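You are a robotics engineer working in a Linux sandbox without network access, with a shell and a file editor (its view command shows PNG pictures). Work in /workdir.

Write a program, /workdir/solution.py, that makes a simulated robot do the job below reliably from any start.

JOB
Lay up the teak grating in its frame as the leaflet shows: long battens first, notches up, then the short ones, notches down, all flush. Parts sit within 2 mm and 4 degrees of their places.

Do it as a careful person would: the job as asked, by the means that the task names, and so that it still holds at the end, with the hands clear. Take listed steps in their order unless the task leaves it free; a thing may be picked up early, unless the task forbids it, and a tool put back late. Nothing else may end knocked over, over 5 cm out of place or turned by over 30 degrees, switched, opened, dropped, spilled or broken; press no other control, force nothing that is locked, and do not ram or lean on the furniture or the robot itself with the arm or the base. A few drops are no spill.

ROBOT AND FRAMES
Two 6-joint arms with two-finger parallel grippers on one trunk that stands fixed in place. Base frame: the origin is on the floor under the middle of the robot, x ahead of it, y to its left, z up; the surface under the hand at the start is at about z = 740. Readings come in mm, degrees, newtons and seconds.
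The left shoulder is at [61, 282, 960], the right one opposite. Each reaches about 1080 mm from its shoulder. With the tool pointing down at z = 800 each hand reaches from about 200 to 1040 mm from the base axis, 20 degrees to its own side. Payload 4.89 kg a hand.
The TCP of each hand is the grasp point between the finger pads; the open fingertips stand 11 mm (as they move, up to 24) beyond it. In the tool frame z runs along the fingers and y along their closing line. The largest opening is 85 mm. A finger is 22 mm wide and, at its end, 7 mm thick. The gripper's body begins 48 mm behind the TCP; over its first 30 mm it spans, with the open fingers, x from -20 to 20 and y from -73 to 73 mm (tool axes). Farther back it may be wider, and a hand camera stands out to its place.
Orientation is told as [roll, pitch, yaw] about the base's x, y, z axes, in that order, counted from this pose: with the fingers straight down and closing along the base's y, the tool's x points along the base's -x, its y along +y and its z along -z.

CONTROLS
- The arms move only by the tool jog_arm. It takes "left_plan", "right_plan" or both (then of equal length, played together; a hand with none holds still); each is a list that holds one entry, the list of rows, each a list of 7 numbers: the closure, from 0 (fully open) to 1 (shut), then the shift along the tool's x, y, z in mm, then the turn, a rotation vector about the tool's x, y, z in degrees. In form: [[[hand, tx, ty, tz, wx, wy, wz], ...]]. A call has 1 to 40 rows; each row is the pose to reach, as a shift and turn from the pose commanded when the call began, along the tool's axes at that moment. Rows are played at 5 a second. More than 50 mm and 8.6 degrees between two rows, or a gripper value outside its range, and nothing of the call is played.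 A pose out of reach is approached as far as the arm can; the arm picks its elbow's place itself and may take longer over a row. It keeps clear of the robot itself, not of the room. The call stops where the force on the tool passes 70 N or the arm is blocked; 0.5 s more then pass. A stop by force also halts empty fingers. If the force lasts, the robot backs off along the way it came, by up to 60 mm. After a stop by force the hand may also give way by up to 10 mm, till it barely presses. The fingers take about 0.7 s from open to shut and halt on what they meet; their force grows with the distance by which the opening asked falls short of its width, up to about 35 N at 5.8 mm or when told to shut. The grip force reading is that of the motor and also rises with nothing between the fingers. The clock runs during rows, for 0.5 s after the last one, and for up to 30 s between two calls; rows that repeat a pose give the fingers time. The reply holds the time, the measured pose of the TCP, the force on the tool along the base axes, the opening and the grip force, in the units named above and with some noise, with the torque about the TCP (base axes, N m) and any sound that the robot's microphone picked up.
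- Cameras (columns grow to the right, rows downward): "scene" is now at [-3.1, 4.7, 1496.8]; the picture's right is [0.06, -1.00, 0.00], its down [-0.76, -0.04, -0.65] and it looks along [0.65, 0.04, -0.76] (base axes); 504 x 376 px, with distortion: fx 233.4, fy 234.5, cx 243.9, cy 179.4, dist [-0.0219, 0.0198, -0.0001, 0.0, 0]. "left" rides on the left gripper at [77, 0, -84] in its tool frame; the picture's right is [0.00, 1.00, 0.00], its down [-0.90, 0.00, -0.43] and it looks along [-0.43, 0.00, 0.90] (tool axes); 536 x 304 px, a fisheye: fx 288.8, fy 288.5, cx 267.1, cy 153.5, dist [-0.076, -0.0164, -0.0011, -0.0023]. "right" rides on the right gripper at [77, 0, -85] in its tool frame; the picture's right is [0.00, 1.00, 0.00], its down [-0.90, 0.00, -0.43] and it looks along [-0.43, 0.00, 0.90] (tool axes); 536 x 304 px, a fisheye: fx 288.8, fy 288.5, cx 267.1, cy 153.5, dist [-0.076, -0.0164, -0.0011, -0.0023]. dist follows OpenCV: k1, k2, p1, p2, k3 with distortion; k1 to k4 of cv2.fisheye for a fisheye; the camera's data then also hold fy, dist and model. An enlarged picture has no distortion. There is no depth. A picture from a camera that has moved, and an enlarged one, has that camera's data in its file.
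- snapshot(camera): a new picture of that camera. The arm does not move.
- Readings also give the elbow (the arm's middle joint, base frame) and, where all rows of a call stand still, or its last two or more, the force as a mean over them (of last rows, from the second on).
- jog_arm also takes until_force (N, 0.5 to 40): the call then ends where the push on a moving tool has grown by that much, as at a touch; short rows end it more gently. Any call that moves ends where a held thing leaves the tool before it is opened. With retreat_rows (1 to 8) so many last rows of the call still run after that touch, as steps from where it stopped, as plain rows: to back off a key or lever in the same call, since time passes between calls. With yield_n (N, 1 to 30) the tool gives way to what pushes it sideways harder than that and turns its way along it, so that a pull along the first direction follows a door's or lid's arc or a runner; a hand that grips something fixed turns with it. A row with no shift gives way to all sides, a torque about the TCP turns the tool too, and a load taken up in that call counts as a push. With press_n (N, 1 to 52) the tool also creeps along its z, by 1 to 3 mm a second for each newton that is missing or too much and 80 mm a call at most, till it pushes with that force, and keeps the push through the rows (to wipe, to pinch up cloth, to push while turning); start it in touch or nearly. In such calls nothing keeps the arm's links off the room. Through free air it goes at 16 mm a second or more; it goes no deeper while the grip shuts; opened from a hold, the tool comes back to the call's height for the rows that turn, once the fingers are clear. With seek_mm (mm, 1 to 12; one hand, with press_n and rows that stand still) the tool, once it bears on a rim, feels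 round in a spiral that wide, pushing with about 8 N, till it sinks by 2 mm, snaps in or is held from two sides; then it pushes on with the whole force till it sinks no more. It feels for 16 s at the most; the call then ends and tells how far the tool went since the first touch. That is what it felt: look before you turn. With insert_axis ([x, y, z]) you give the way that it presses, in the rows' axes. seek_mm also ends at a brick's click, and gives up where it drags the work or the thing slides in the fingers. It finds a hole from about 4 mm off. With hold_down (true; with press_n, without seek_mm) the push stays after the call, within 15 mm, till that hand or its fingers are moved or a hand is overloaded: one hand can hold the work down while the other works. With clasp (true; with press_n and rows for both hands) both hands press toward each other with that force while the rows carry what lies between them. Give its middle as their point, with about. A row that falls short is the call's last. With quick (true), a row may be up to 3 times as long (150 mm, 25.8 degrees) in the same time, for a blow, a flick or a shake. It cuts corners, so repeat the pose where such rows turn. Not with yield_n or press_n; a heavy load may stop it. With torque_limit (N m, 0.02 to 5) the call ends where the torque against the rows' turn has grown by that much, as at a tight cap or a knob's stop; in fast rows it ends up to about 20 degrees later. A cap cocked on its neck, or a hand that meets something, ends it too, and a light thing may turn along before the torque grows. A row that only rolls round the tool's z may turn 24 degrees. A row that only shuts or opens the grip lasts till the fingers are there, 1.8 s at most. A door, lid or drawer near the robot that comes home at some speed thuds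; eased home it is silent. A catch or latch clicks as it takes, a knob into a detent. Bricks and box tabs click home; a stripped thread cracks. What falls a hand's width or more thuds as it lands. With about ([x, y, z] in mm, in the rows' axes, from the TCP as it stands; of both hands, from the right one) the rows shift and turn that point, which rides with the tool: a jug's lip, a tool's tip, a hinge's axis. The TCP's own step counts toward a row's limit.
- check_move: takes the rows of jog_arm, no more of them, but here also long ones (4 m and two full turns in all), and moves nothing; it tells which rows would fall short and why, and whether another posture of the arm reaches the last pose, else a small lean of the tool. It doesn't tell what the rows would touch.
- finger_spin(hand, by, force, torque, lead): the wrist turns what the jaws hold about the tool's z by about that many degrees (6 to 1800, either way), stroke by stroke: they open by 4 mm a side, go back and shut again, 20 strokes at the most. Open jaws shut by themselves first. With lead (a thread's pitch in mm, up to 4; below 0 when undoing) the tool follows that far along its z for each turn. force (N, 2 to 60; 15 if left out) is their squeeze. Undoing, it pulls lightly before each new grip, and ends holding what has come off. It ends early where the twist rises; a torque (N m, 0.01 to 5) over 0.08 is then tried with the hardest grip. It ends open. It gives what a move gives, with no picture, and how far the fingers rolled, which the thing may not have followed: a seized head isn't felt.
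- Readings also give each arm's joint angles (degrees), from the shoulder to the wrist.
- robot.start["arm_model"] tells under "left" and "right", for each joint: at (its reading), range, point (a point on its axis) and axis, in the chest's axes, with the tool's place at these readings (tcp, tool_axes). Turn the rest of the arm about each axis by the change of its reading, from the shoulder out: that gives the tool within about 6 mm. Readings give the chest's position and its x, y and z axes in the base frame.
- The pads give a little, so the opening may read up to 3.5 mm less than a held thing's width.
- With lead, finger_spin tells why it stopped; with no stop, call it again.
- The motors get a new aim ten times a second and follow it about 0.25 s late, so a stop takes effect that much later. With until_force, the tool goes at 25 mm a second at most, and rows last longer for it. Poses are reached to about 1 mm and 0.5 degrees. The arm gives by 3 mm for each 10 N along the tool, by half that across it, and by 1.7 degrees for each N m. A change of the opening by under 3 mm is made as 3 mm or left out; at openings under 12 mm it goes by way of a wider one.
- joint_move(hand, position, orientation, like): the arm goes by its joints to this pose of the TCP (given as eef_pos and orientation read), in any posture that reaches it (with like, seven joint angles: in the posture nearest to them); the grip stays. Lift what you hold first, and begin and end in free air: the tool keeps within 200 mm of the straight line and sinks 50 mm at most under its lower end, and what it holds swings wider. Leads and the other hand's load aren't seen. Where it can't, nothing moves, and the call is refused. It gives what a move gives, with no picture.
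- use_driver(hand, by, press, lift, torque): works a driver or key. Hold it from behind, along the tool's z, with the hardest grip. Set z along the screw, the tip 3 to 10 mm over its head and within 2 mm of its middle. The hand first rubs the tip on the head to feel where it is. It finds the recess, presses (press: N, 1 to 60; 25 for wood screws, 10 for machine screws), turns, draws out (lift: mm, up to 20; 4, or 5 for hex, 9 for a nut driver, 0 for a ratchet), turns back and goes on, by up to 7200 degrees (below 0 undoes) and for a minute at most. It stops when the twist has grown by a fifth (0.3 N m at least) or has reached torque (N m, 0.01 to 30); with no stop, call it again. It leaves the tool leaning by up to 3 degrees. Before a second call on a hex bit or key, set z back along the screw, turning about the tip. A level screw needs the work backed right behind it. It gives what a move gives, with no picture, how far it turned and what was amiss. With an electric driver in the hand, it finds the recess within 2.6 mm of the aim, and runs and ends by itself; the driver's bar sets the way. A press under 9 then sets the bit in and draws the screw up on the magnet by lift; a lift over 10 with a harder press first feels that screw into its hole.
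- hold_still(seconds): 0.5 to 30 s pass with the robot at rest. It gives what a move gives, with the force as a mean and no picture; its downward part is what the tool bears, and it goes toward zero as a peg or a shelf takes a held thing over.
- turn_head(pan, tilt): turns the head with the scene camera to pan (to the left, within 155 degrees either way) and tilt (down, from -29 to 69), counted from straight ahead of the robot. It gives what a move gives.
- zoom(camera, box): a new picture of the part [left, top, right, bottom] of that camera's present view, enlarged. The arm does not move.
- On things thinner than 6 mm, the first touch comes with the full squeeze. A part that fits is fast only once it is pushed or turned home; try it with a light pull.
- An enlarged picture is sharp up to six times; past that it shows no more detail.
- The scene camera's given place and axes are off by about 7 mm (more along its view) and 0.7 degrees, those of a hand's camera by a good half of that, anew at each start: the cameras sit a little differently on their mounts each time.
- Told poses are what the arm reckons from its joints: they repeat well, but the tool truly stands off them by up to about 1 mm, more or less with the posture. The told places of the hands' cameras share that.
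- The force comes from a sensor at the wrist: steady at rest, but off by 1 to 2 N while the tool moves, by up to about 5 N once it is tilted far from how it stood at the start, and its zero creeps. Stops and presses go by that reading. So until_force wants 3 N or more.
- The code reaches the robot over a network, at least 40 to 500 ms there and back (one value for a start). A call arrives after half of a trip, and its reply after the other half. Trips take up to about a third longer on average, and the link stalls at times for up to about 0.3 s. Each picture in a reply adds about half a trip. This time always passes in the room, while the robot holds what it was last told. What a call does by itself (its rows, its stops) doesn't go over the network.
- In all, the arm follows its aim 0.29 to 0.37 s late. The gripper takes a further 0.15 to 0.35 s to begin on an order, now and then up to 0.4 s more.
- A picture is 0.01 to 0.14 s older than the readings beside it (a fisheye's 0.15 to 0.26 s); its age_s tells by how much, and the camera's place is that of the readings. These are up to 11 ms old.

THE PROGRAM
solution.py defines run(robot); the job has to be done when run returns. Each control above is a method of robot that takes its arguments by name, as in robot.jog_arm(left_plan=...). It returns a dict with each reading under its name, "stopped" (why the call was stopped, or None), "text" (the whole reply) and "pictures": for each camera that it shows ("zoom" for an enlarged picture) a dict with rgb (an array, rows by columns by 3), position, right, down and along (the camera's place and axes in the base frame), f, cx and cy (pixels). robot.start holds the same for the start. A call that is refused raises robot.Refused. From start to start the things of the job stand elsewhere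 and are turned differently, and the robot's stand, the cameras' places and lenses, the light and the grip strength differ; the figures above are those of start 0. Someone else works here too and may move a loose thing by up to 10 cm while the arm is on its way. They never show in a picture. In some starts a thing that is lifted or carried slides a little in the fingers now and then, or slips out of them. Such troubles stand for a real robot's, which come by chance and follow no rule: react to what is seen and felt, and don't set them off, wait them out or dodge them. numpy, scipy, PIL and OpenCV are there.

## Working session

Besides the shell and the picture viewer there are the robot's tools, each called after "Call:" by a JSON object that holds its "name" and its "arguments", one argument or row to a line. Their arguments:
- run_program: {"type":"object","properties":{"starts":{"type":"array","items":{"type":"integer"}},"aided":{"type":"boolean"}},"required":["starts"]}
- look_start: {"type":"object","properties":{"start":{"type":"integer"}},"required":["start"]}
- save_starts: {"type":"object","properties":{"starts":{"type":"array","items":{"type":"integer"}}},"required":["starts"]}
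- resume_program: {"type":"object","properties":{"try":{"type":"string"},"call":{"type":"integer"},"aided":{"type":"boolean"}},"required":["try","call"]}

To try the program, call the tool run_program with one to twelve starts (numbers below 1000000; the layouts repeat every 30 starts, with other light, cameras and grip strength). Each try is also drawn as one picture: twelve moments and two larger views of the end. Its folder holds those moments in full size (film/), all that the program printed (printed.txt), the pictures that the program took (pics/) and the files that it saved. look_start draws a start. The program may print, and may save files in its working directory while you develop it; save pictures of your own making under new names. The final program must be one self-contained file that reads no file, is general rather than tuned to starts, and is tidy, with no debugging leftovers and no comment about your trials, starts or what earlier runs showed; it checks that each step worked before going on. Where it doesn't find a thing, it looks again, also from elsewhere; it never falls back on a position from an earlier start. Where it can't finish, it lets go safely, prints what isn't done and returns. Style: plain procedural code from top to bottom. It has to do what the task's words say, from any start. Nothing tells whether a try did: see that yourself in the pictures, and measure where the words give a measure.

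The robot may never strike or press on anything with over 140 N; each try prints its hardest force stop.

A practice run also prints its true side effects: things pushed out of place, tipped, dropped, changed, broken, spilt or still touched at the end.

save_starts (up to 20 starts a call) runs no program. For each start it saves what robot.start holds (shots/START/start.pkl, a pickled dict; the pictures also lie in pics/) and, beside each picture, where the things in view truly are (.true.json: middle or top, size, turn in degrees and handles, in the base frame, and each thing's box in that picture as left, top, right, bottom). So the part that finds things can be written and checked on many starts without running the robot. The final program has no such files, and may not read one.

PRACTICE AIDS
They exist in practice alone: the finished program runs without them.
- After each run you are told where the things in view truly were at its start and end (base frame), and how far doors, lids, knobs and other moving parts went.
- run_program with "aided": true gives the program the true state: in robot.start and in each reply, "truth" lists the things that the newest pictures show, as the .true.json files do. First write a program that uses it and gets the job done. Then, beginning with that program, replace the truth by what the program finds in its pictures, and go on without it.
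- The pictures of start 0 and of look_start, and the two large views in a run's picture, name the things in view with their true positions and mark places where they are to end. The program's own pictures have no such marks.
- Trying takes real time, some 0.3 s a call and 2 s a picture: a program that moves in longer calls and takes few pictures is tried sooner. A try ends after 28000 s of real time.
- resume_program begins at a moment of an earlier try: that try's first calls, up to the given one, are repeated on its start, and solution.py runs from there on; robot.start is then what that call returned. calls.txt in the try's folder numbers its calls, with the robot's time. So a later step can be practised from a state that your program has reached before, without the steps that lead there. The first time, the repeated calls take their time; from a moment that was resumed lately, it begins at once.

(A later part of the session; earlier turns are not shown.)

Call:
{"name": "run_program", "arguments": {
  "starts": [141,144,145,146,148,150],
  "aided": false
}}

```text
start 141: the program ran to its end; ended at 642 s after 364 calls; force stops 0; side effects: none; picture: runs/032_start141/film.png
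truly, at the start (base frame, mm): grating frame middle [605.0, 0.0, 754.0], turned -90.0 degrees; long batten middle [485.0, 302.0, 748.0], turned -106.0 degrees; long batten middle [580.0, 343.0, 748.0], turned 85.0 degrees; long batten middle [666.0, 350.0, 748.0], turned -87.0 degrees; long batten middle [728.0, 360.0, 748.0], turned -98.0 degrees; short batten middle [547.0, -209.0, 748.0], turned -7.0 degrees; short batten middle [522.0, -260.0, 748.0], turned -3.0 degrees; short batten middle [620.0, -336.0, 748.0], turned -2.0 degrees; short batten middle [576.0, -426.0, 748.0], turned 164.0 degrees; short batten middle [643.0, -527.0, 748.0], turned -20.0 degrees; leaflet middle [871.0, 300.0, 873.0], turned 90.0 degrees
truly, at the end (base frame, mm): grating frame middle [606.0, 0.0, 754.0], turned -90.0 degrees; long batten middle [546.0, -1.0, 757.0], turned -90.0 degrees; long batten middle [626.0, 0.0, 757.0], turned 90.0 degrees; long batten middle [666.0, 0.0, 757.0], turned 90.0 degrees; long batten middle [586.0, -1.0, 757.0], turned -90.0 degrees; short batten middle [606.0, 79.0, 757.0], turned 0.0 degrees; short batten middle [606.0, 39.0, 757.0], turned 0.0 degrees; short batten middle [606.0, -1.0, 757.0], turned 0.0 degrees; short batten middle [606.0, -41.0, 757.0], turned -180.0 degrees; short batten middle [606.0, -80.0, 757.0], turned 0.0 degrees; leaflet middle [885.0, -367.0, 873.0], turned -92.0 degrees

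start 144: the program ran to its end; ended at 687 s after 389 calls; force stops 0; side effects: none; picture: runs/032_start144/film.png
truly, at the start (base frame, mm): grating frame middle [605.0, 150.0, 754.0], turned -90.0 degrees; long batten middle [500.0, 581.0, 748.0], turned 104.0 degrees; long batten middle [591.0, 462.0, 748.0], turned -89.0 degrees; long batten middle [660.0, 507.0, 748.0], turned -94.0 degrees; long batten middle [721.0, 496.0, 748.0], turned -97.0 degrees; short batten middle [654.0, -46.0, 748.0], turned 2.0 degrees; short batten middle [639.0, -84.0, 748.0], turned 0.0 degrees; short batten middle [594.0, -124.0, 748.0], turned 4.0 degrees; short batten middle [617.0, -212.0, 748.0], turned 168.0 degrees; short batten middle [585.0, -360.0, 748.0], turned -153.0 degrees; leaflet middle [886.0, -180.0, 873.0], turned -93.0 degrees; leaflet middle [871.0, 450.0, 873.0], turned 90.0 degrees
truly, at the end (base frame, mm): grating frame middle [606.0, 150.0, 754.0], turned -90.0 degrees; long batten middle [626.0, 150.0, 757.0], turned 90.0 degrees; long batten middle [546.0, 150.0, 757.0], turned -90.0 degrees; long batten middle [666.0, 150.0, 757.0], turned 90.0 degrees; long batten middle [586.0, 150.0, 757.0], turned -90.0 degrees; short batten middle [606.0, 230.0, 757.0], turned 0.0 degrees; short batten middle [606.0, 190.0, 757.0], turned 0.0 degrees; short batten middle [606.0, 110.0, 757.0], turned 0.0 degrees; short batten middle [606.0, 150.0, 757.0], turned -180.0 degrees; short batten middle [607.0, 70.0, 757.0], turned -180.0 degrees; leaflet middle [886.0, -180.0, 873.0], turned -93.0 degrees

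start 145: the program ran to its end; ended at 584 s after 312 calls; force stops 0; side effects: none; picture: runs/032_start145/film.png
truly, at the start (base frame, mm): grating frame middle [655.0, 50.0, 754.0], turned -90.0 degrees; long batten middle [576.0, 392.0, 748.0], turned -96.0 degrees; long batten middle [638.0, 376.0, 748.0], turned -92.0 degrees; long batten middle [697.0, 485.0, 748.0], turned -86.0 degrees; long batten middle [760.0, 494.0, 748.0], turned 89.0 degrees; short batten middle [717.0, -151.0, 748.0], turned -173.0 degrees; short batten middle [721.0, -197.0, 748.0], turned 1.0 degrees; short batten middle [675.0, -246.0, 748.0], turned 5.0 degrees; short batten middle [641.0, -333.0, 748.0], turned 0.0 degrees; short batten middle [712.0, -422.0, 748.0], turned 12.0 degrees; leaflet middle [959.0, -310.0, 873.0], turned -90.0 degrees; leaflet middle [921.0, 350.0, 873.0], turned 90.0 degrees
truly, at the end (base frame, mm): grating frame middle [658.0, 49.0, 754.0], turned -89.0 degrees; long batten middle [638.0, 50.0, 757.0], turned -89.0 degrees; long batten middle [598.0, 49.0, 757.0], turned -89.0 degrees; long batten middle [678.0, 50.0, 757.0], turned -89.0 degrees; long batten middle [718.0, 50.0, 757.0], turned 91.0 degrees; short batten middle [657.0, 130.0, 757.0], turned -179.0 degrees; short batten middle [657.0, 90.0, 757.0], turned 1.0 degrees; short batten middle [658.0, 50.0, 757.0], turned 1.0 degrees; short batten middle [658.0, 10.0, 757.0], turned 1.0 degrees; short batten middle [659.0, -30.0, 757.0], turned 1.0 degrees

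start 146: the program ran to its end; ended at 783 s after 435 calls; force stops 0; side effects: none; picture: runs/032_start146/film.png
truly, at the start (base frame, mm): grating frame middle [555.0, 50.0, 754.0], turned -90.0 degrees; long batten middle [443.0, 368.0, 748.0], turned 61.0 degrees; long batten middle [553.0, 335.0, 748.0], turned 96.0 degrees; long batten middle [618.0, 401.0, 748.0], turned -89.0 degrees; long batten middle [670.0, 362.0, 748.0], turned -98.0 degrees; short batten middle [589.0, -170.0, 748.0], turned 2.0 degrees; short batten middle [544.0, -219.0, 748.0], turned -2.0 degrees; short batten middle [563.0, -278.0, 748.0], turned 2.0 degrees; short batten middle [616.0, -324.0, 748.0], turned 176.0 degrees; short batten middle [510.0, -453.0, 748.0], turned 140.0 degrees; leaflet middle [842.0, -295.0, 873.0], turned -91.0 degrees; leaflet middle [821.0, 350.0, 873.0], turned 90.0 degrees
truly, at the end (base frame, mm): grating frame middle [558.0, 49.0, 754.0], turned -89.0 degrees; long batten middle [578.0, 49.0, 757.0], turned 91.0 degrees; long batten middle [498.0, 49.0, 757.0], turned 91.0 degrees; long batten middle [618.0, 50.0, 757.0], turned -89.0 degrees; long batten middle [538.0, 49.0, 757.0], turned -89.0 degrees; short batten middle [557.0, 129.0, 757.0], turned 1.0 degrees; short batten middle [557.0, 89.0, 757.0], turned 1.0 degrees; short batten middle [558.0, 49.0, 757.0], turned 1.0 degrees; short batten middle [559.0, -31.0, 757.0], turned -179.0 degrees; short batten middle [559.0, 9.0, 757.0], turned -179.0 degrees; leaflet middle [842.0, -295.0, 873.0], turned -91.0 degrees

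start 148: the program ran to its end; ended at 755 s after 379 calls; force stops 0; side effects: none; picture: runs/032_start148/film.png
truly, at the start (base frame, mm): grating frame middle [705.0, 0.0, 754.0], turned -90.0 degrees; long batten middle [600.0, 324.0, 748.0], turned -66.0 degrees; long batten middle [705.0, 312.0, 748.0], turned -87.0 degrees; long batten middle [760.0, 325.0, 748.0], turned -92.0 degrees; long batten middle [809.0, 338.0, 748.0], turned -85.0 degrees; short batten middle [621.0, -191.0, 748.0], turned 0.0 degrees; short batten middle [692.0, -247.0, 748.0], turned -174.0 degrees; short batten middle [747.0, -321.0, 748.0], turned -6.0 degrees; short batten middle [656.0, -398.0, 748.0], turned 5.0 degrees; short batten middle [677.0, -519.0, 748.0], turned 27.0 degrees
truly, at the end (base frame, mm): grating frame middle [706.0, -1.0, 754.0], turned -90.0 degrees; long batten middle [686.0, -1.0, 757.0], turned -90.0 degrees; long batten middle [646.0, -1.0, 757.0], turned -90.0 degrees; long batten middle [726.0, -1.0, 757.0], turned -90.0 degrees; long batten middle [766.0, -1.0, 757.0], turned -90.0 degrees; short batten middle [706.0, 79.0, 757.0], turned 0.0 degrees; short batten middle [706.0, 39.0, 757.0], turned 180.0 degrees; short batten middle [706.0, -1.0, 757.0], turned 0.0 degrees; short batten middle [706.0, -81.0, 757.0], turned 0.0 degrees; short batten middle [706.0, -41.0, 757.0], turned 0.0 degrees

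start 150: the program ran to its end; ended at 582 s after 326 calls; force stops 0; side effects: none; picture: runs/032_start150/film.png
truly, at the start (base frame, mm): grating frame middle [655.0, 100.0, 754.0], turned -90.0 degrees; long batten middle [499.0, 426.0, 748.0], turned -101.0 degrees; long batten middle [624.0, 402.0, 748.0], turned -100.0 degrees; long batten middle [736.0, 454.0, 748.0], turned -85.0 degrees; long batten middle [787.0, 421.0, 748.0], turned 87.0 degrees; short batten middle [657.0, -97.0, 748.0], turned -6.0 degrees; short batten middle [721.0, -161.0, 748.0], turned 7.0 degrees; short batten middle [678.0, -216.0, 748.0], turned 0.0 degrees; short batten middle [642.0, -303.0, 748.0], turned -146.0 degrees; short batten middle [661.0, -434.0, 748.0], turned 168.0 degrees
truly, at the end (base frame, mm): grating frame middle [656.0, 99.0, 754.0], turned -90.0 degrees; long batten middle [676.0, 99.0, 757.0], turned -90.0 degrees; long batten middle [596.0, 99.0, 757.0], turned -90.0 degrees; long batten middle [716.0, 99.0, 757.0], turned -90.0 degrees; long batten middle [636.0, 99.0, 757.0], turned 90.0 degrees; short batten middle [656.0, 179.0, 757.0], turned 0.0 degrees; short batten middle [656.0, 139.0, 757.0], turned 0.0 degrees; short batten middle [656.0, 99.0, 757.0], turned 0.0 degrees; short batten middle [656.0, 59.0, 757.0], turned -180.0 degrees; short batten middle [656.0, 19.0, 757.0], turned -180.0 degrees
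```

View /workdir/runs/032_start146/film.png

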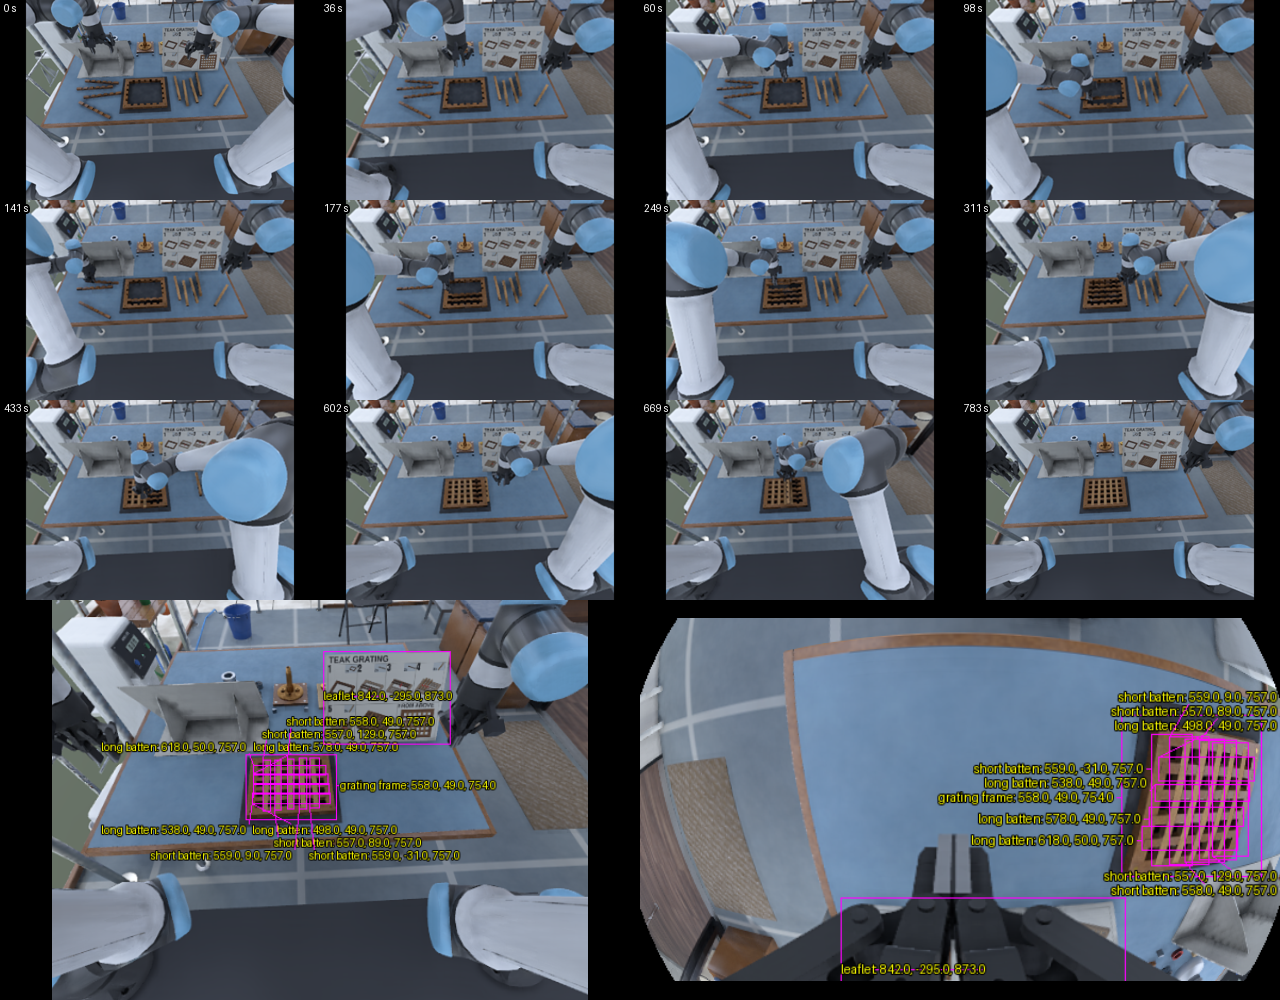

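```bash
cd /workdir; for r in runs/032_*; do echo == $r; cat $r/printed.txt; ls $r; grep -ci "thud\|left the tool\|slip" $r/calls.txt; done; head -20 runs/032_start146/calls.txt
```

```text
== runs/032_start141
calls.txt
film
film.png
pics
printed.txt
solution.py
0
== runs/032_start144
calls.txt
film
film.png
pics
printed.txt
solution.py
0
== runs/032_start145
calls.txt
film
film.png
pics
printed.txt
solution.py
0
== runs/032_start146
calls.txt
film
film.png
pics
printed.txt
solution.py
0
== runs/032_start148
calls.txt
film
film.png
pics
printed.txt
solution.py
0
== runs/032_start150
calls.txt
film
film.png
pics
printed.txt
solution.py
0
1 2.8 s jog_arm
2 5.5 s jog_arm
3 6.6 s hold_still
4 6.6 s snapshot
5 9.7 s jog_arm
6 12.8 s jog_arm
7 14.2 s jog_arm
8 17.1 s jog_arm
9 18.2 s hold_still
10 18.2 s snapshot
11 21.2 s jog_arm
12 22.3 s hold_still
13 22.4 s snapshot
14 24.4 s jog_arm
15 25.5 s hold_still
16 25.6 s snapshot
17 28.6 s jog_arm
18 29.6 s hold_still
19 29.7 s snapshot
20 33.2 s jog_arm
```

```bash
cd /workdir && sed -n 520,900p solution.py
```

```text
def buried(kind, at, solids):
    """What share of a batten's length runs through these solids."""
    line = centre_line(kind, at) + (0, 0, 2)
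    return np.any([inside(boxes, carry(inverse(m), line)) for boxes, m in solids], 0).mean()


def can_lie(views, kind, at, others, table):
    """Whether a batten could lie so: not in the table or other wood, with its colour up to its ends and no farther."""
    line = centre_line(kind, at)
    pale = shown_at(views, "pale", line)
    if line[:, 2].min() < table + 3 or buried(kind, at, others) > 0.05 or len(pale) == 0:
        return False
    right_colour = pale.mean() > 0.2 if kind == "short" else pale.mean() < 0.5
    bare = max((shown_at(views, "wood", end) < 0.5).sum() for end in (line[:2], line[-2:]))
    if not right_colour or bare > len(views) / 2:
        return False
    known = [(bulk(boxes) + [[-4], [4]], m) for boxes, m in others]
    onward = np.arange(2, 9)[:, None] * (line[1] - line[0])
    beyond = shown_at(views, "wood", np.vstack([line[0] - onward, line[-1] + onward]), known)
    return len(beyond) < 2 * len(onward) or beyond.min() < 0.5


def fit_batten(views, kind, guess, others, table):
    """Fit a batten to views; it may have rolled by quarter turns, or be wedged askew. Gives None if none fits."""
    def refit(at, turns, shift):
        fit = fit_pose(views, BATTEN[kind][turns], at @ pose(shift), (3, 2, 2, 5, 1, 1), others, (2, 1.2))
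        return dict(fit, turns=turns)

    def try_shifts(at, shifts):
        for shift in shifts:
            if at[2, 3] > table + 3 and not any(min(fit["edges"], fit["cross"]) > 0.72 for fit in fits):
                fits.extend(refit(at, turns, shift) for turns in range(4))
        fits.sort(key=lambda fit: -fit["merit"])

    fits = []
    for wedged in (0, 45):
        rolled = guess @ pose(turn=(wedged, 0, 0))
        rough = fit_pose(views, BATTEN[kind][0], rolled, (8, 6, 6, 5, 3, 3), others, (12, 8, 5, 3))
        try_shifts(rough["at"], [(x, 0, 0) for x in (0, 4, -4, 8, -8, 12, -12, 16, -16, 20)])
    if not fits:
        return None
    # On other wood a batten has little outline, and the rough fit may settle beside it.
    if fits[0]["edges"] > 0.35:
        try_shifts(guess, NUDGES)
        try_shifts(fits[0]["at"], NUDGES)
    # The notches repeat, so the fit may be a whole notch off.
    best = fits[0]
    fits = [best] + [refit(best["at"], best["turns"], (x, 0, 0)) for x in (-PITCH, PITCH)]
    for fit in sorted(fits, key=lambda fit: -fit["merit"]):
        if fit["edges"] > 0.45 and fit["cross"] > 0.25 and can_lie(views, kind, fit["at"], others, table):
            at, roll = unrolled(fit["at"])
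            sure = fit["edges"] > 0.55 and fit["cross"] > 0.45
            return {"at": at, "turns": fit["turns"], "askew": abs(roll) > 12, "sure": sure}
    return None


def solids_round(job, kind, batten=None):
    """All known wood but this batten."""
    bar = bulk(BATTEN[kind][0]["boxes"])
    return fixed_wood(job) + [(bar, other["at"]) for other in job["loose"] if other is not batten]


def unfound(job, kind):
    """How many battens of this kind are neither laid nor clearly seen."""
    return len(free_lanes(job, kind)) - sum(batten["sure"] for batten in job["loose"])


def note_battens(job, views, kind, middle, table):
    """Add to the loose battens those that views show clearly round a point, however they lie. Gives doubtful ones."""
    known = {"dark": fixed_wood(job, ["long"]), "pale": grating(job, kinds=["short"])}
    parts = [(FRAME, job["frame"])] + [(BATTEN[laid][0], at) for laid in LENGTH for _, at in grating(job, kinds=[laid])]
    views = [dict(view, strange=strange_edges(view, parts)) for view in views]
    heights = table + SIDE / 2 + (MAT + FRAME_HEIGHT) * np.array([0, 0.5, 1])
    doubtful = []
    for guess in search(views, kind, middle, heights, known, unfound(job, kind) + 8):
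        if buried(kind, guess, fixed_wood(job)) > 0.25:
            guess = flat(guess, heights[-1])
        batten = fit_batten(views, kind, guess, solids_round(job, kind), table) if unfound(job, kind) > 0 else None
        if batten is not None:
            (job["loose"] if batten["sure"] else doubtful).append(batten)
    return doubtful


# ---------------------------------------------------------------- moving and looking

def told_pose(reply, hand):
    roll, pitch, yaw = reply[hand + "_orientation"]
    return hand_pose(reply[hand + "_eef_pos"], yaw, pitch, roll)


def angles_of(m):
    return Rotation.from_matrix(m[:3, :3] @ HAND_DOWN).as_euler("xyz", degrees=True)


def play(job, hand, poses, **options):
    """Play one call of poses, keep track of the pose that the hand then aims at, and tell if it ran through."""
    arm = job[hand]
    closure = float(np.clip(1 - arm["opening"] / OPENING, 0, 1))
    rows = [[closure] + parts_of(inverse(arm["aim"]) @ m).tolist() for m in poses]
    reply = job["reply"] = job["robot"].jog_arm(**{hand + "_plan": [rows]}, **options)
    arm["at"] = told_pose(reply, hand)
    miss = parts_of(inverse(poses[-1]) @ arm["at"])
    if reply["stopped"]:
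        arm["aim"] = arm["at"]
    elif "press_n" in options or np.abs(miss[:3]).max() > 3 or np.abs(miss[3:]).max() > 2:
        arm["aim"] = arm["at"] @ pose((0, 0, GIVE * options.get("press_n", max(reply[hand + "_wrist_force"][2], 0))))
    else:
        arm["aim"] = poses[-1] @ pose(0.2 * miss[:3], 0.2 * miss[3:])
    return not reply["stopped"]


def move(job, hand, *goals, step=40.0, **options):
    """Go through the goals on straight lines, `step` mm a row. Tells whether nothing stopped the hand."""
    poses, last = [], job[hand]["aim"]
    for goal in goals:
        a, b = (np.r_[m[:3, 3], angles_of(m)] for m in (last, goal))
        count = int(np.ceil(max(np.linalg.norm((b - a)[:3]) / step, np.linalg.norm((b - a)[3:]) / 7.5) - 0.01))
        for x in np.linspace(a, b, count + 1)[1:]:
            poses.append(hand_pose(x[:3], x[5], x[4], x[3]))
        last = goal
    poses.append(last)
    return all(play(job, hand, poses[first:first + 20], **options) for first in range(0, len(poses), 20))


def travel(job, hand, goal):
    """Take an empty hand to a pose, over everything that lies on the table."""
    height = job[hand]["top"] + 75
    start = job[hand]["aim"]
    return move(job, hand, *(raised(m, max(0, height - m[2, 3])) for m in (start, goal)), goal)


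def grip(job, hand, opening):
    job[hand]["opening"] = opening
    play(job, hand, [job[hand]["aim"]] * 4)


def holding(job, hand):
    """Whether a hand is shut on something as wide as a batten."""
    return job[hand]["opening"] == 0 and SIDE - 4 < job["reply"][hand + "_width"] < 1.5 * SIDE


def press(job, hand, force):
    """Push down with the fingertips or what they hold, till the force stands."""
    play(job, hand, [job[hand]["aim"]] * 9, press_n=force)


def look(job, hand):
    """A picture from a hand, once it has come to rest."""
    arm = job[hand]
    job["reply"] = job["robot"].hold_still(seconds=0.5)
    arm["at"] = told_pose(job["reply"], hand)
    picture = job["robot"].snapshot(camera=hand)["pictures"][hand]
    fingers = (gripper_boxes(job["reply"][hand + "_width"]), arm["at"])
    return make_view(picture, arm["table"], arm["mount"], [fingers])


def standpoint(job, hand, ahead, aside, height, yaw=0.0):
    """A pose of the hand so far ahead of the frame's middle, to the hand's own side of it, and above it."""
    return within_reach(hand, hand_pose(job["frame"][:3, 3] + (ahead, SIDE_OF[hand] * aside, height), yaw))


def park(job, hand):
    """Take an empty hand out of the other's way."""
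    goal = standpoint(job, hand, -110, 400, 280)
    if np.linalg.norm(goal[:3, 3] - job[hand]["at"][:3, 3]) > 100:
        travel(job, hand, goal)


# ---------------------------------------------------------------- finding the frame and the battens

def spot_frame(job):
    """Look for the frame with the scene camera, turning the head where need be, to guide the hands."""
    robot, top = job["robot"], job["frame"][2, 3]
    picture = robot.start["pictures"]["scene"]
    table = table_colour(picture)
    for pan, tilt in ((0, 52), (20, 52), (-20, 52), (0, 42), (0, 62), (0, 52)):
        eye, along = np.array(picture["position"]), np.array(picture["along"])
        if frame_in(job, [make_view(picture, table)], eye + along * (top - eye[2]) / along[2], top, 15):
            return
        robot.turn_head(pan=pan, tilt=tilt)
        picture = robot.snapshot(camera="scene")["pictures"]["scene"]


def find_frame(job, hand):
    """Find the frame with an empty hand, from one standpoint after another round its last place."""
    for ahead, aside in ((-70, 0), (20, 0), (-170, 0), (-70, 130), (-70, -60)):
        travel(job, hand, standpoint(job, hand, ahead, aside, 310))
        if frame_in(job, [look(job, hand)], job["frame"][:3, 3], job[hand]["top"]):
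            return True
    return False


def calibrate(job, hand):
    """Feel the height of the mat in the empty frame, then find from four sides how the camera sits on the hand."""
    arm, frame = job[hand], job["frame"]
    arm["opening"] = 0.0
    travel(job, hand, standpoint(job, hand, 0, 0, FINGER_TIP + 8))
    move(job, hand, standpoint(job, hand, 0, 0, -12), step=3, until_force=4)
    top = arm["at"][2, 3] - FINGER_TIP + FRAME_HEIGHT
    arm["opening"] = STRADDLE
    move(job, hand, standpoint(job, hand, 0, 0, 60))
    views = []
    for aside, yaw in ((0, 75), (-100, 0), (100, 0), (0, -75)):
        move(job, hand, standpoint(job, hand, 0, aside, 140, yaw))
        views.append(look(job, hand))
    fits = [fit_pose([view], FRAME, frame, (20, 20, 8, 1, 1, 4), (), (14, 10, 6, 3, 1.6, 1)) for view in views]
    matches = [match_edges(view, FRAME, fit["at"], (), 1.0) for view, fit in zip(views, fits)]
    if min(fit["edges"] for fit in fits) < 0.5 or abs(top - frame[2, 3]) > 12:
        return False

    def errors(x):
        at, mount = pose((x[6], x[7], top), (0, 0, x[8])), pose(x[:3], x[3:6])
        return [edge_errors(view, match, at, view["told"] @ mount) for view, match in zip(views, matches)]

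    guess = np.r_[np.zeros(6), fits[0]["at"][:2, 3], heading(fits[0]["at"])]
    x = least_squares(lambda x: np.concatenate(errors(x)), guess, loss="soft_l1").x
    if max(np.percentile(np.abs(error), 75) for error in errors(x)) > 1.5:
        return False
    arm["mount"], arm["top"] = pose(x[:3], x[3:6]), top
    job["frame"] = pose((x[6], x[7], top), (0, 0, x[8]))
    return True


def overview(job, hand, shift):
    """Four views of the frame and of the table on this hand's side of it. Also notes where the frame is."""
    park(job, OTHER[hand])
    job[hand]["opening"] = STRADDLE
    views = []
    for ahead, aside in ((60, 70), (-110, 70), (-110, 370), (60, 370)):
        travel(job, hand, standpoint(job, hand, ahead - shift / 2, aside - shift, 350 - shift))
        views.append(look(job, hand))
    frame_in(job, views, job["frame"][:3, 3], job[hand]["top"])
    return views


def table_height(job, hand):
    return job[hand]["top"] - FRAME_HEIGHT - MAT


def survey(job, kind):
    """Find the loose battens of this kind; while some are missing, from the frame's other side too, and from nearer."""
    job["loose"], doubtful = [], []
    for shift, hand in product((0, 50, 100), (HAND_FOR[kind], OTHER[HAND_FOR[kind]])):
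        if unfound(job, kind) > 0:
            views = overview(job, hand, shift)
            middle = standpoint(job, hand, 0, 210, 0)[:3, 3]
            doubtful += note_battens(job, views, kind, middle, table_height(job, hand))
    for batten in doubtful:
        # Behind the frame stands the leaflet, whose drawings may pass for a batten.
        behind = (batten["at"] - job["frame"])[0, 3] > FRAME_HALF[0]
        if unfound(job, kind) > 0 and not behind and buried(kind, batten["at"], solids_round(job, kind)) < 0.25:
            job["loose"].append(batten)


# ---------------------------------------------------------------- taking a batten

def hold_at(offset, depth):
    """A batten's pose in the tool's axes, held this far from its middle toward the camera, and this deep."""
    return inverse(hand_pose((-offset, 0, SIDE / 2 - depth + FINGER_TIP)))


def hold_for(kind, batten, offset):
    """The hold for a batten as it lies. One that stands on an edge is taken below its widest part."""
    return hold_at(offset, max(DEPTH.values()) if batten["askew"] else DEPTH[kind])


def seat_of(job, hand, kind, lane):
    """A batten's pose in a lane, headed as suits this hand."""
    return facing(flat(job["frame"], job[hand]["top"]) @ PLACES[kind][lane], -45 * SIDE_OF[hand])


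def lanes_in_reach(job, hand, kind, hold):
    """The free lanes in which this hand can lay a batten that it holds so."""
    return [lane for lane in free_lanes(job, kind)
            if spare_reach(hand, seat_of(job, hand, kind, lane) @ inverse(hold)) > 20]


def finger_spots(tool):
    """Points where the tips of the open fingers come down."""
    return carry(tool, np.array([(x, side * (STRADDLE / 2 + y), FINGER_TIP)
                                 for x in (-11, 0, 11) for y in (1, 4, 8) for side in (-1, 1)]))


def gap_to_frame(job, kind, batten):
    """How far a batten's centre line stays from the frame, as seen from above."""
    return clearance(centre_line(kind, batten["at"]) - (0, 0, 100), [(bulk(FRAME["boxes"]), job["frame"])])


def on_frame(job, kind, batten):
    return gap_to_frame(job, kind, batten) < SIDE / 2


def can_right(hand, turns):
    """Whether a batten rolled by so many quarter turns gets nearer to upright when this hand passes it on."""
    return turns != 0 and (turns - SIDE_OF[hand]) % 4 != 2


def tries_near(job, points):
    """How often the fingers were sent to any of these points before."""
    return sum(np.hypot(*(np.atleast_2d(points)[:, :2] - spot).T).min() < 12 for spot in job["tried"])


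def choose_grasp(job, kind):
    """The best grasp of a loose batten, as (batten, hand, its pose headed away from the camera, offset).

    Battens that lie on the frame or on others come first, then the nearest, so that little is carried over others.
    """
    options = []
    for batten in job["loose"]:
        around, tries = solids_round(job, kind, batten), tries_near(job, centre_line(kind, batten["at"]))
        away = (batten["at"] - job["frame"])[:3, 3]
        order = (np.hypot(*away[:2]) / 12 - 2 * away[2] + 5 * tries ** 2
                 + (-70 if on_frame(job, kind, batten) else 80 * (not batten["sure"])))
        for hand, sign, (rank, offset) in product(SIDE_OF, (1, -1), enumerate(OFFSETS[kind])):
            at, turns = batten["at"] @ pose(turn=(0, 0, 90 - 90 * sign)), sign * batten["turns"] % 4
            if SIDE_OF[hand] * away[1] < -130 or abs(heading(at)) > 125:
                continue
            hold = hold_for(kind, batten, offset)
            tool = at @ inverse(hold)
            room = clearance(finger_spots(tool), around)
            wrong_way = turns != 0 and not can_right(hand, turns) and not batten["askew"]
            cost = (order + 8 * rank + 5 * max(0, 5 - room) + 50 * (room < 1) + 30 * wrong_way
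                    + 12 * tries_near(job, tool[:3, 3])
                    + 100 * (spare_reach(hand, tool) < 10) + 40 * (not lanes_in_reach(job, hand, kind, hold))
                    + abs(heading(at) + 30 * SIDE_OF[hand]) / 40 + 5 * (hand != HAND_FOR[kind]))
            options.append((cost, batten, hand, at, offset))
    return min(options, key=lambda option: option[0])[1:]


def inspect(job, hand, kind, at, hold, around):
    """Look at a batten from the side and from just above its grasp. Gives it, or None if it can't be taken there."""
    park(job, OTHER[hand])
    job[hand]["opening"] = STRADDLE
    views = []
    for aside, height in ((np.copysign(80, at[1, 0]), 85), (0, 45)):
        travel(job, hand, raised(flat(at, at[2, 3]) @ pose((0, aside, 0)) @ inverse(hold), height))
        views.append(look(job, hand))
    batten = fit_batten(views, kind, at, around, table_height(job, hand))
    if batten is None:
        return None
    lying = flat(batten["at"], table_height(job, hand) + SIDE / 2)
    batten["on_table"] = np.abs(centre_line(kind, batten["at"]) - centre_line(kind, lying)).max() < 3
    if batten["on_table"]:
        batten["at"] = lying
    itself = bulk(BATTEN[kind][0]["boxes"]) * (1, 1.6, 1), batten["at"]
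    known = around + [itself, (bulk(FRAME["boxes"]), job["frame"])]
    in_the_way = (shown_at(views[-1:], "wood", finger_spots(batten["at"] @ inverse(hold)), known) > 0.5).sum()
    return batten if in_the_way < 3 else None


def close_on(job, hand, at, hold):
    """Come down round a batten with care and grip it. Tells whether it is between the fingers."""
    arm, tool = job[hand], at @ inverse(hold)
    opening, arm["hold"] = arm["opening"], hold
    move(job, hand, tool @ pose((0, 0, -22)))
    move(job, hand, tool, step=5, until_force=8)
    if (inverse(arm["at"]) @ tool)[2, 3] < 4:
        grip(job, hand, 0.0)
        if holding(job, hand):
            return True
    let_go(job, hand, opening)
    return False


def let_go(job, hand, opening=STRADDLE):
    """Stop pushing, open the fingers and draw them back."""
    arm = job[hand]
    move(job, hand, arm["at"])
    grip(job, hand, opening)
    move(job, hand, arm["aim"] @ pose((0, 0, -50)), step=20)


def push_along(job, hand, kind, at, around):
    """Push a batten that leaves the fingers no room by one end, till its other end stands free."""
    half, options = LENGTH[kind] / 2, []
    for way, length, aside in product((1, -1), (50, 70, 90), (5, -5)):
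        start, end = (at @ pose((way * (x - half - 16), aside, 0)) @ inverse(hold_at(0, 10)) for x in (0, length + 5))
        tips = np.vstack([carry(m, np.array(list(product((-11, 11), (-7, 7), [FINGER_TIP])))) for m in (start, end)])
        grasp = at @ inverse(hold_at(-way * (half - 30 + length), DEPTH[kind]))
        room = min(clearance(tips, around), 5) + min(clearance(finger_spots(grasp), around), 5)
        cost = length - 20 * room + 50 * tries_near(job, start[:3, 3]) + 300 * (spare_reach(hand, start) < 5)
```

```bash
cd /workdir && sed -n 900,1220p solution.py
```

```text
        cost = length - 20 * room + 50 * tries_near(job, start[:3, 3]) + 300 * (spare_reach(hand, start) < 5)
        options.append((cost, start, end))
    _, start, end = min(options, key=lambda option: option[0])
    job["tried"].append(start[:2, 3])
    job[hand]["opening"] = 0.0
    travel(job, hand, raised(start, 25))
    if move(job, hand, start, step=5, until_force=5):
        move(job, hand, end, step=5, until_force=8)
    move(job, hand, raised(job[hand]["at"], 60), step=20)


# ---------------------------------------------------------------- carrying a batten

def bring(job, hand, goal):
    """Carry the held batten low over the table to above a pose, turning it about its middle clear of the back."""
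    arm = job[hand]
    height = arm["top"] + SIDE / 2 + 20
    start, goal = flat(arm["aim"] @ arm["hold"], height), flat(goal, height)
    ways = [start, goal]
    if abs(heading(goal) - heading(start)) > 30:
        back = min(start[0, 3], goal[0, 3], job["frame"][0, 3])
        turns = np.linspace(heading(start), heading(goal), 7)
        sides = np.linspace(start[1, 3], goal[1, 3], 7)
        ways[1:1] = [pose((back, side, height), (0, 0, turn)) for side, turn in zip(sides, turns)]
    ways = [way @ inverse(arm["hold"]) for way in ways]
    return (holding(job, hand) and move(job, hand, ways[0], step=15) and move(job, hand, *ways[1:], step=32)
            and holding(job, hand))


def hand_over(job, giver, kind):
    """Pass the held batten to the other hand, each leaning to its own side, which rolls it by a quarter turn."""
    taker, given = OTHER[giver], job[giver]["hold"]
    level = pose(job["frame"][:3, 3] + (-20, 0, 50))
    leaning = {hand: level @ pose(turn=(-45 * SIDE_OF[hand], 0, 0)) for hand in SIDE_OF}
    if not (bring(job, giver, level) and move(job, giver, level @ inverse(given), leaning[giver] @ inverse(given))):
        return False
    taken = hold_at(np.copysign(OFFSETS[kind][0], given[0, 3]), max(DEPTH.values()))
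    job[taker]["opening"] = 2 * SIDE
    travel(job, taker, leaning[taker] @ inverse(taken) @ pose((0, 0, -100)))
    passed = close_on(job, taker, leaning[taker], taken)
    if passed:
        let_go(job, giver, 2 * SIDE)
    free, busy = (giver, taker) if passed else (taker, giver)
    park(job, free)
    move(job, busy, level @ inverse(job[busy]["hold"]))
    return passed


def put_down(job, hand, rest):
    """Lower the held batten at this pose till it rests, and let go. Gives where it lies, or None if it was lost."""
    arm, rest = job[hand], facing(rest, -45 * SIDE_OF[hand])
    if bring(job, hand, rest):
        move(job, hand, flat(rest, table_height(job, hand)) @ inverse(arm["hold"]), step=4, until_force=5)
    at = arm["at"] @ arm["hold"] if holding(job, hand) else None
    let_go(job, hand, 2 * SIDE)
    return at


def rest_on_frame(job):
    """A pose on top of the frame, between two lanes, that both hands reach."""
    rests = [job["frame"] @ pose((x, 0, SIDE / 2), (0, 0, 90)) for x in (20, -20, 60, -60)]
    return max(rests, key=lambda at: min(30, *(spare_reach(hand, at) for hand in SIDE_OF)))


def rest_on_table(job, hand, kind):
    """A clear pose on this hand's side from which a batten was taken with ease; else one on the frame."""
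    around = solids_round(job, kind)
    free = [at for at in job["vacated"]
            if SIDE_OF[hand] * (at - job["frame"])[1, 3] > 0 and clearance(centre_line(kind, at), around) > SIDE + 6]
    free.sort(key=lambda at: (max(1, tries_near(job, centre_line(kind, at))), np.hypot(*(at - job["frame"])[:2, 3])))
    return free[0] if free else rest_on_frame(job)


def set_aside(job, hand, kind, turns):
    """Put down a batten that can't be laid as it is held, rolled toward upright if need be. Tells if that worked."""
    if can_right(hand, turns) and hand_over(job, hand, kind):
        hand, turns = OTHER[hand], (turns - SIDE_OF[hand]) % 4
    crowded = any(on_frame(job, kind, other) for other in job["loose"])
    for_both = turns or not lanes_in_reach(job, hand, kind, job[hand]["hold"])
    at = put_down(job, hand, rest_on_frame(job) if for_both and not crowded else rest_on_table(job, hand, kind))
    if at is not None:
        job["loose"].append({"at": flat(at, at[2, 3]), "turns": turns, "askew": False, "sure": True})
    return at is not None


# ---------------------------------------------------------------- laying a batten

def lane_holding(job, hand, kind, batten):
    """The free lane in which this batten already lies, the right way up and nearly flush; or None."""
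    for lane in free_lanes(job, kind):
        seat = seat_of(job, hand, kind, lane)
        gap = centre_line(kind, inverse(seat) @ facing(batten["at"], heading(seat))) - centre_line(kind, np.eye(4))
        if batten["turns"] == 0 and not batten["askew"] and np.abs(gap).max() < 4.5:
            return lane
    return None


def sight(job, hand, kind):
    """See in one picture how the batten sits in the fingers and where the frame is. Gives both fits."""
    arm, views, shape = job[hand], [look(job, hand)], BATTEN[kind][0]
    job["frame"] = flat(job["frame"], arm["top"])
    fits = [fit_pose(views, shape, arm["at"] @ pose((slid, 0, 0), (0, droop, 0)) @ arm["hold"],
                     (5, 1, 2, 0.5, 2, 1.5), fixed_wood(job), (10, 5, 2, 1.6, 1) if slid == 0 else (3, 2, 1.6, 1))
            for slid, droop in product((0, 2, -2, 5, -5), (0, 2, -2, 4, -4, 6))]
    batten = max(fits, key=lambda fit: min(fit["edges"], 0.85) + min(fit["cross"], 0.8))
    frame = fit_pose(views, FRAME, job["frame"], (3, 3, 1, 0.3, 0.3, 1),
                     grating(job) + [(shape["boxes"], batten["at"])], (5, 3, 1.6, 1))
    return batten, frame


def insert(job, hand, kind, goal, sway):
    """Feel the far end into its pocket, then the near end, and push the batten down. Gives its height over its seat."""
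    arm = job[hand]

    def tool(near, far, along=0.0, across=0.0):
        tilt = np.degrees((near - far) / LENGTH[kind])
        return goal @ pose((along, across, (near + far) / 2), (0, tilt, 0)) @ inverse(arm["hold"])

    def height():
        return arm["at"][2, 3] - tool(0, 0)[2, 3]

    def leverage():
        return goal[:3, 1] @ job["reply"][hand + "_wrist_torque"]

    def load():
        return job["reply"][hand + "_wrist_force"][2]

    if not move(job, hand, tool(35, 35, -SHOWN), tool(35, 35, -2), tool(28, 26, -2), tool(24, 21, -2)):
        return height()
    unloaded = leverage()
    for far, width, rows in ((13, 2.0 * sway, 19), (11, 3.5 * sway, 31)):
        sweep = [tool(21, far - 2 * share, -2, width * np.sin(2 * np.pi * share)) for share in np.linspace(0, 1, rows)]
        if not play(job, hand, sweep[:1] + sweep + [tool(21, far - 2, -0.5)] * 2) or load() > 10:
            return height()
        if leverage() > unloaded - 0.17:
            break
    for near, radius in ((17, 0.8 * sway), (15, 1.2 * sway)):
        circle = [tool(near - 3 * min(1, share + 0.5), 11, radius * np.cos(2 * np.pi * share),
                       radius * np.sin(2 * np.pi * share)) for share in np.linspace(0, 1, 13)[1:]]
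        if not play(job, hand, circle + [tool(near - 5, 11)] * 3):
            return height()
        if load() < 2:
            break
    press(job, hand, 9)
    for radius in (0.8 * sway, 1.3 * sway):
        if height() > 1.2 and holding(job, hand):
            middle = raised(tool(0, 0), arm["aim"][2, 3] - tool(0, 0)[2, 3])
            circle = [middle @ pose((radius * np.sin(a), radius * np.cos(a), 0)) for a in np.linspace(0, 2 * np.pi, 11)]
            play(job, hand, circle + [middle], press_n=14)
    return height()


def seat(job, hand, kind, lane):
    """Carry the held batten to a lane, feel it in and let go. Tells whether it went in."""
    arm = job[hand]
    for sway in (1.0, 1.0, 1.4, 1.8):
        over = seat_of(job, hand, kind, lane) @ pose((-SHOWN, 0, 24))
        if not (bring(job, hand, over) and move(job, hand, over @ inverse(arm["hold"]), step=5, until_force=6)):
            return False
        batten, frame = sight(job, hand, kind)
        if frame["edges"] < 0.55:
            if not bring(job, hand, pose((-40, 330 * SIDE_OF[hand], 0)) @ over):
                return False
            find_frame(job, OTHER[hand])
            park(job, OTHER[hand])
            continue
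        if batten["edges"] < 0.55 or batten["cross"] < 0.3:
            return False
        arm["hold"], job["frame"] = inverse(arm["at"]) @ batten["at"], flat(frame["at"], arm["top"])
        height = insert(job, hand, kind, facing(frame["at"] @ PLACES[kind][lane], heading(over)), sway)
        # The fingers beside a short batten may come to rest on the long ones before it is all the way down.
        depth = SIDE / 2 + FINGER_TIP - inverse(arm["hold"])[2, 3]
        if holding(job, hand) and height < 2 + (depth if kind == "short" else 0):
            let_go(job, hand)
            return True
        if height > SIDE + 2:
            break
    return False


def press_home(job, hand, kind, lane):
    """Press on both ends of a batten in its lane with the fingertips. Tells whether both lie flush with the frame."""
    touch = SIDE / 2 + FINGER_TIP
    choices = [(presser, [seat_of(job, presser, kind, lane) @ hand_pose((x, 0, touch)) for x in (end, -end)])
               for end in LENGTH[kind] / 2 - np.array([24, 64]) for presser in (hand, OTHER[hand])]
    hand, spots = max(choices, key=lambda choice: min(10, *(spare_reach(choice[0], spot) for spot in choice[1])))
    park(job, OTHER[hand])
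    arm = job[hand]
    arm["opening"] = 0.0
    for force in (18, 30):
        heights = []
        for spot in spots:
            travel(job, hand, raised(spot, 19))
            press(job, hand, force)
            heights.append(arm["at"][2, 3] - spot[2, 3])
        move(job, hand, raised(arm["aim"], 50))
        if -2.5 < min(heights) and max(heights) < 1.3:
            return True
    return False


def handle_one(job, kind):
    """Take a loose batten, and lay it or put it where it can be taken better. Tells whether that went as meant."""
    loose, hand, at, offset = choose_grasp(job, kind)
    job["loose"] = [other for other in job["loose"] if other is not loose]
    around, hold = solids_round(job, kind), hold_for(kind, loose, offset)
    job["tried"].append((at @ inverse(hold))[:2, 3])
    batten = inspect(job, hand, kind, at, hold, around)
    if batten is None:
        return False
    lane = lane_holding(job, hand, kind, batten)
    if lane is None:
        hold = hold_for(kind, batten, offset)
        room = clearance(finger_spots(batten["at"] @ inverse(hold)), around)
        job[hand]["opening"] = STRADDLE + (8 if batten["askew"] else np.clip(room - 3, 0, 6))
        if not close_on(job, hand, batten["at"], hold):
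            if room < 2 and gap_to_frame(job, kind, batten) > SIDE / 4:
                push_along(job, hand, kind, batten["at"], around)
            return False
        if batten["on_table"]:
            job["vacated"].append(batten["at"])
        crowded = on_frame(job, kind, batten) and any(on_frame(job, kind, other) for other in job["loose"])
        if batten["askew"] or not batten["sure"]:
            return set_aside(job, hand, kind, 0)
        lane = min(lanes_in_reach(job, hand, kind, hold), default=None)
        if batten["turns"] or offset <= 0 or crowded or lane is None:
            return set_aside(job, hand, kind, batten["turns"])
        if not seat(job, hand, kind, lane):
            set_aside(job, hand, kind, 0)
            return False
    if not press_home(job, hand, kind, lane):
        return False
    job["laid"][kind].append(lane)
    return True


def check_laid(job, kind):
    """Look at the grating from above, and free the lanes in which the dark mat shows. Tells whether all are filled."""
    hand = HAND_FOR[kind]
    park(job, OTHER[hand])
    find_frame(job, hand)
    view = look(job, hand)

    def light(at, spots):
        return np.median(sample(view["rgb"], project(view, carry(at, np.array(spots)))[0])[:, 0])

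    rail = light(job["frame"], [(side * (FRAME_HALF[0] - 7), y, 0) for side in (-1, 1) for y in LANES["long"]])
    between_notches = [(x, 0, SIDE / 2) for x in np.convolve(NOTCHES[kind], (0.5, 0.5), "valid")]
    job["laid"][kind] = [lane for lane in job["laid"][kind]
                         if light(job["frame"] @ PLACES[kind][lane], between_notches) > 0.65 * rail]
    return not free_lanes(job, kind)


# ---------------------------------------------------------------- the job

def prepare(job):
    """Find the frame and get both hands' measures on it."""
    spot_frame(job)
    for hand in ("right", "left"):
        park(job, OTHER[hand])
        if not any(find_frame(job, hand) and calibrate(job, hand) for _ in range(3)):
            return False
    return True


def lay_all(job, kind):
    """Lay the battens of one kind, looking for the loose ones anew after any mishap. Tells whether all lie flush."""
    job["loose"], job["tried"] = [], []
    for _ in range(40):
        if not free_lanes(job, kind) and check_laid(job, kind):
            return True
        if not job["loose"]:
            survey(job, kind)
        if not job["loose"]:
            break
        if not handle_one(job, kind):
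            job["loose"] = []
    return False


def lay_grating(job):
    if not prepare(job):
        print("The frame wasn't found.")
    elif lay_all(job, "long"):
        lay_all(job, "short")


def clear_hands(job):
    """Put down what is still held, and take both hands away from the work."""
    for hand in SIDE_OF:
        if holding(job, hand):
            put_down(job, hand, rest_on_frame(job))
        park(job, hand)


def start_job(robot):
    """All that is known during the job. Till the frame is seen, its place is taken to be under the hands."""
    top = TABLE + MAT + FRAME_HEIGHT
    x, y, _ = np.mean([robot.start[hand + "_eef_pos"] for hand in SIDE_OF], 0)
    job = {"robot": robot, "reply": robot.start, "frame": pose((x, y, top), (0, 0, -45)),
           "laid": {"long": [], "short": []}, "loose": [], "tried": [], "vacated": []}
    for hand in SIDE_OF:
        at = told_pose(robot.start, hand)
        job[hand] = {"aim": at, "at": at, "opening": STRADDLE, "mount": np.eye(4), "top": top,
                     "table": table_colour(robot.start["pictures"][hand])}
    return job


def run(robot):
    job = start_job(robot)
    for stage in (lay_grating, clear_hands):
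        try:
            stage(job)
        except robot.Refused as refusal:
            print("The robot refused a move:", refusal)
    for kind in LENGTH:
        if free_lanes(job, kind):
            print(f"Not done: {len(free_lanes(job, kind))} of the {kind} battens aren't laid flush.")
```

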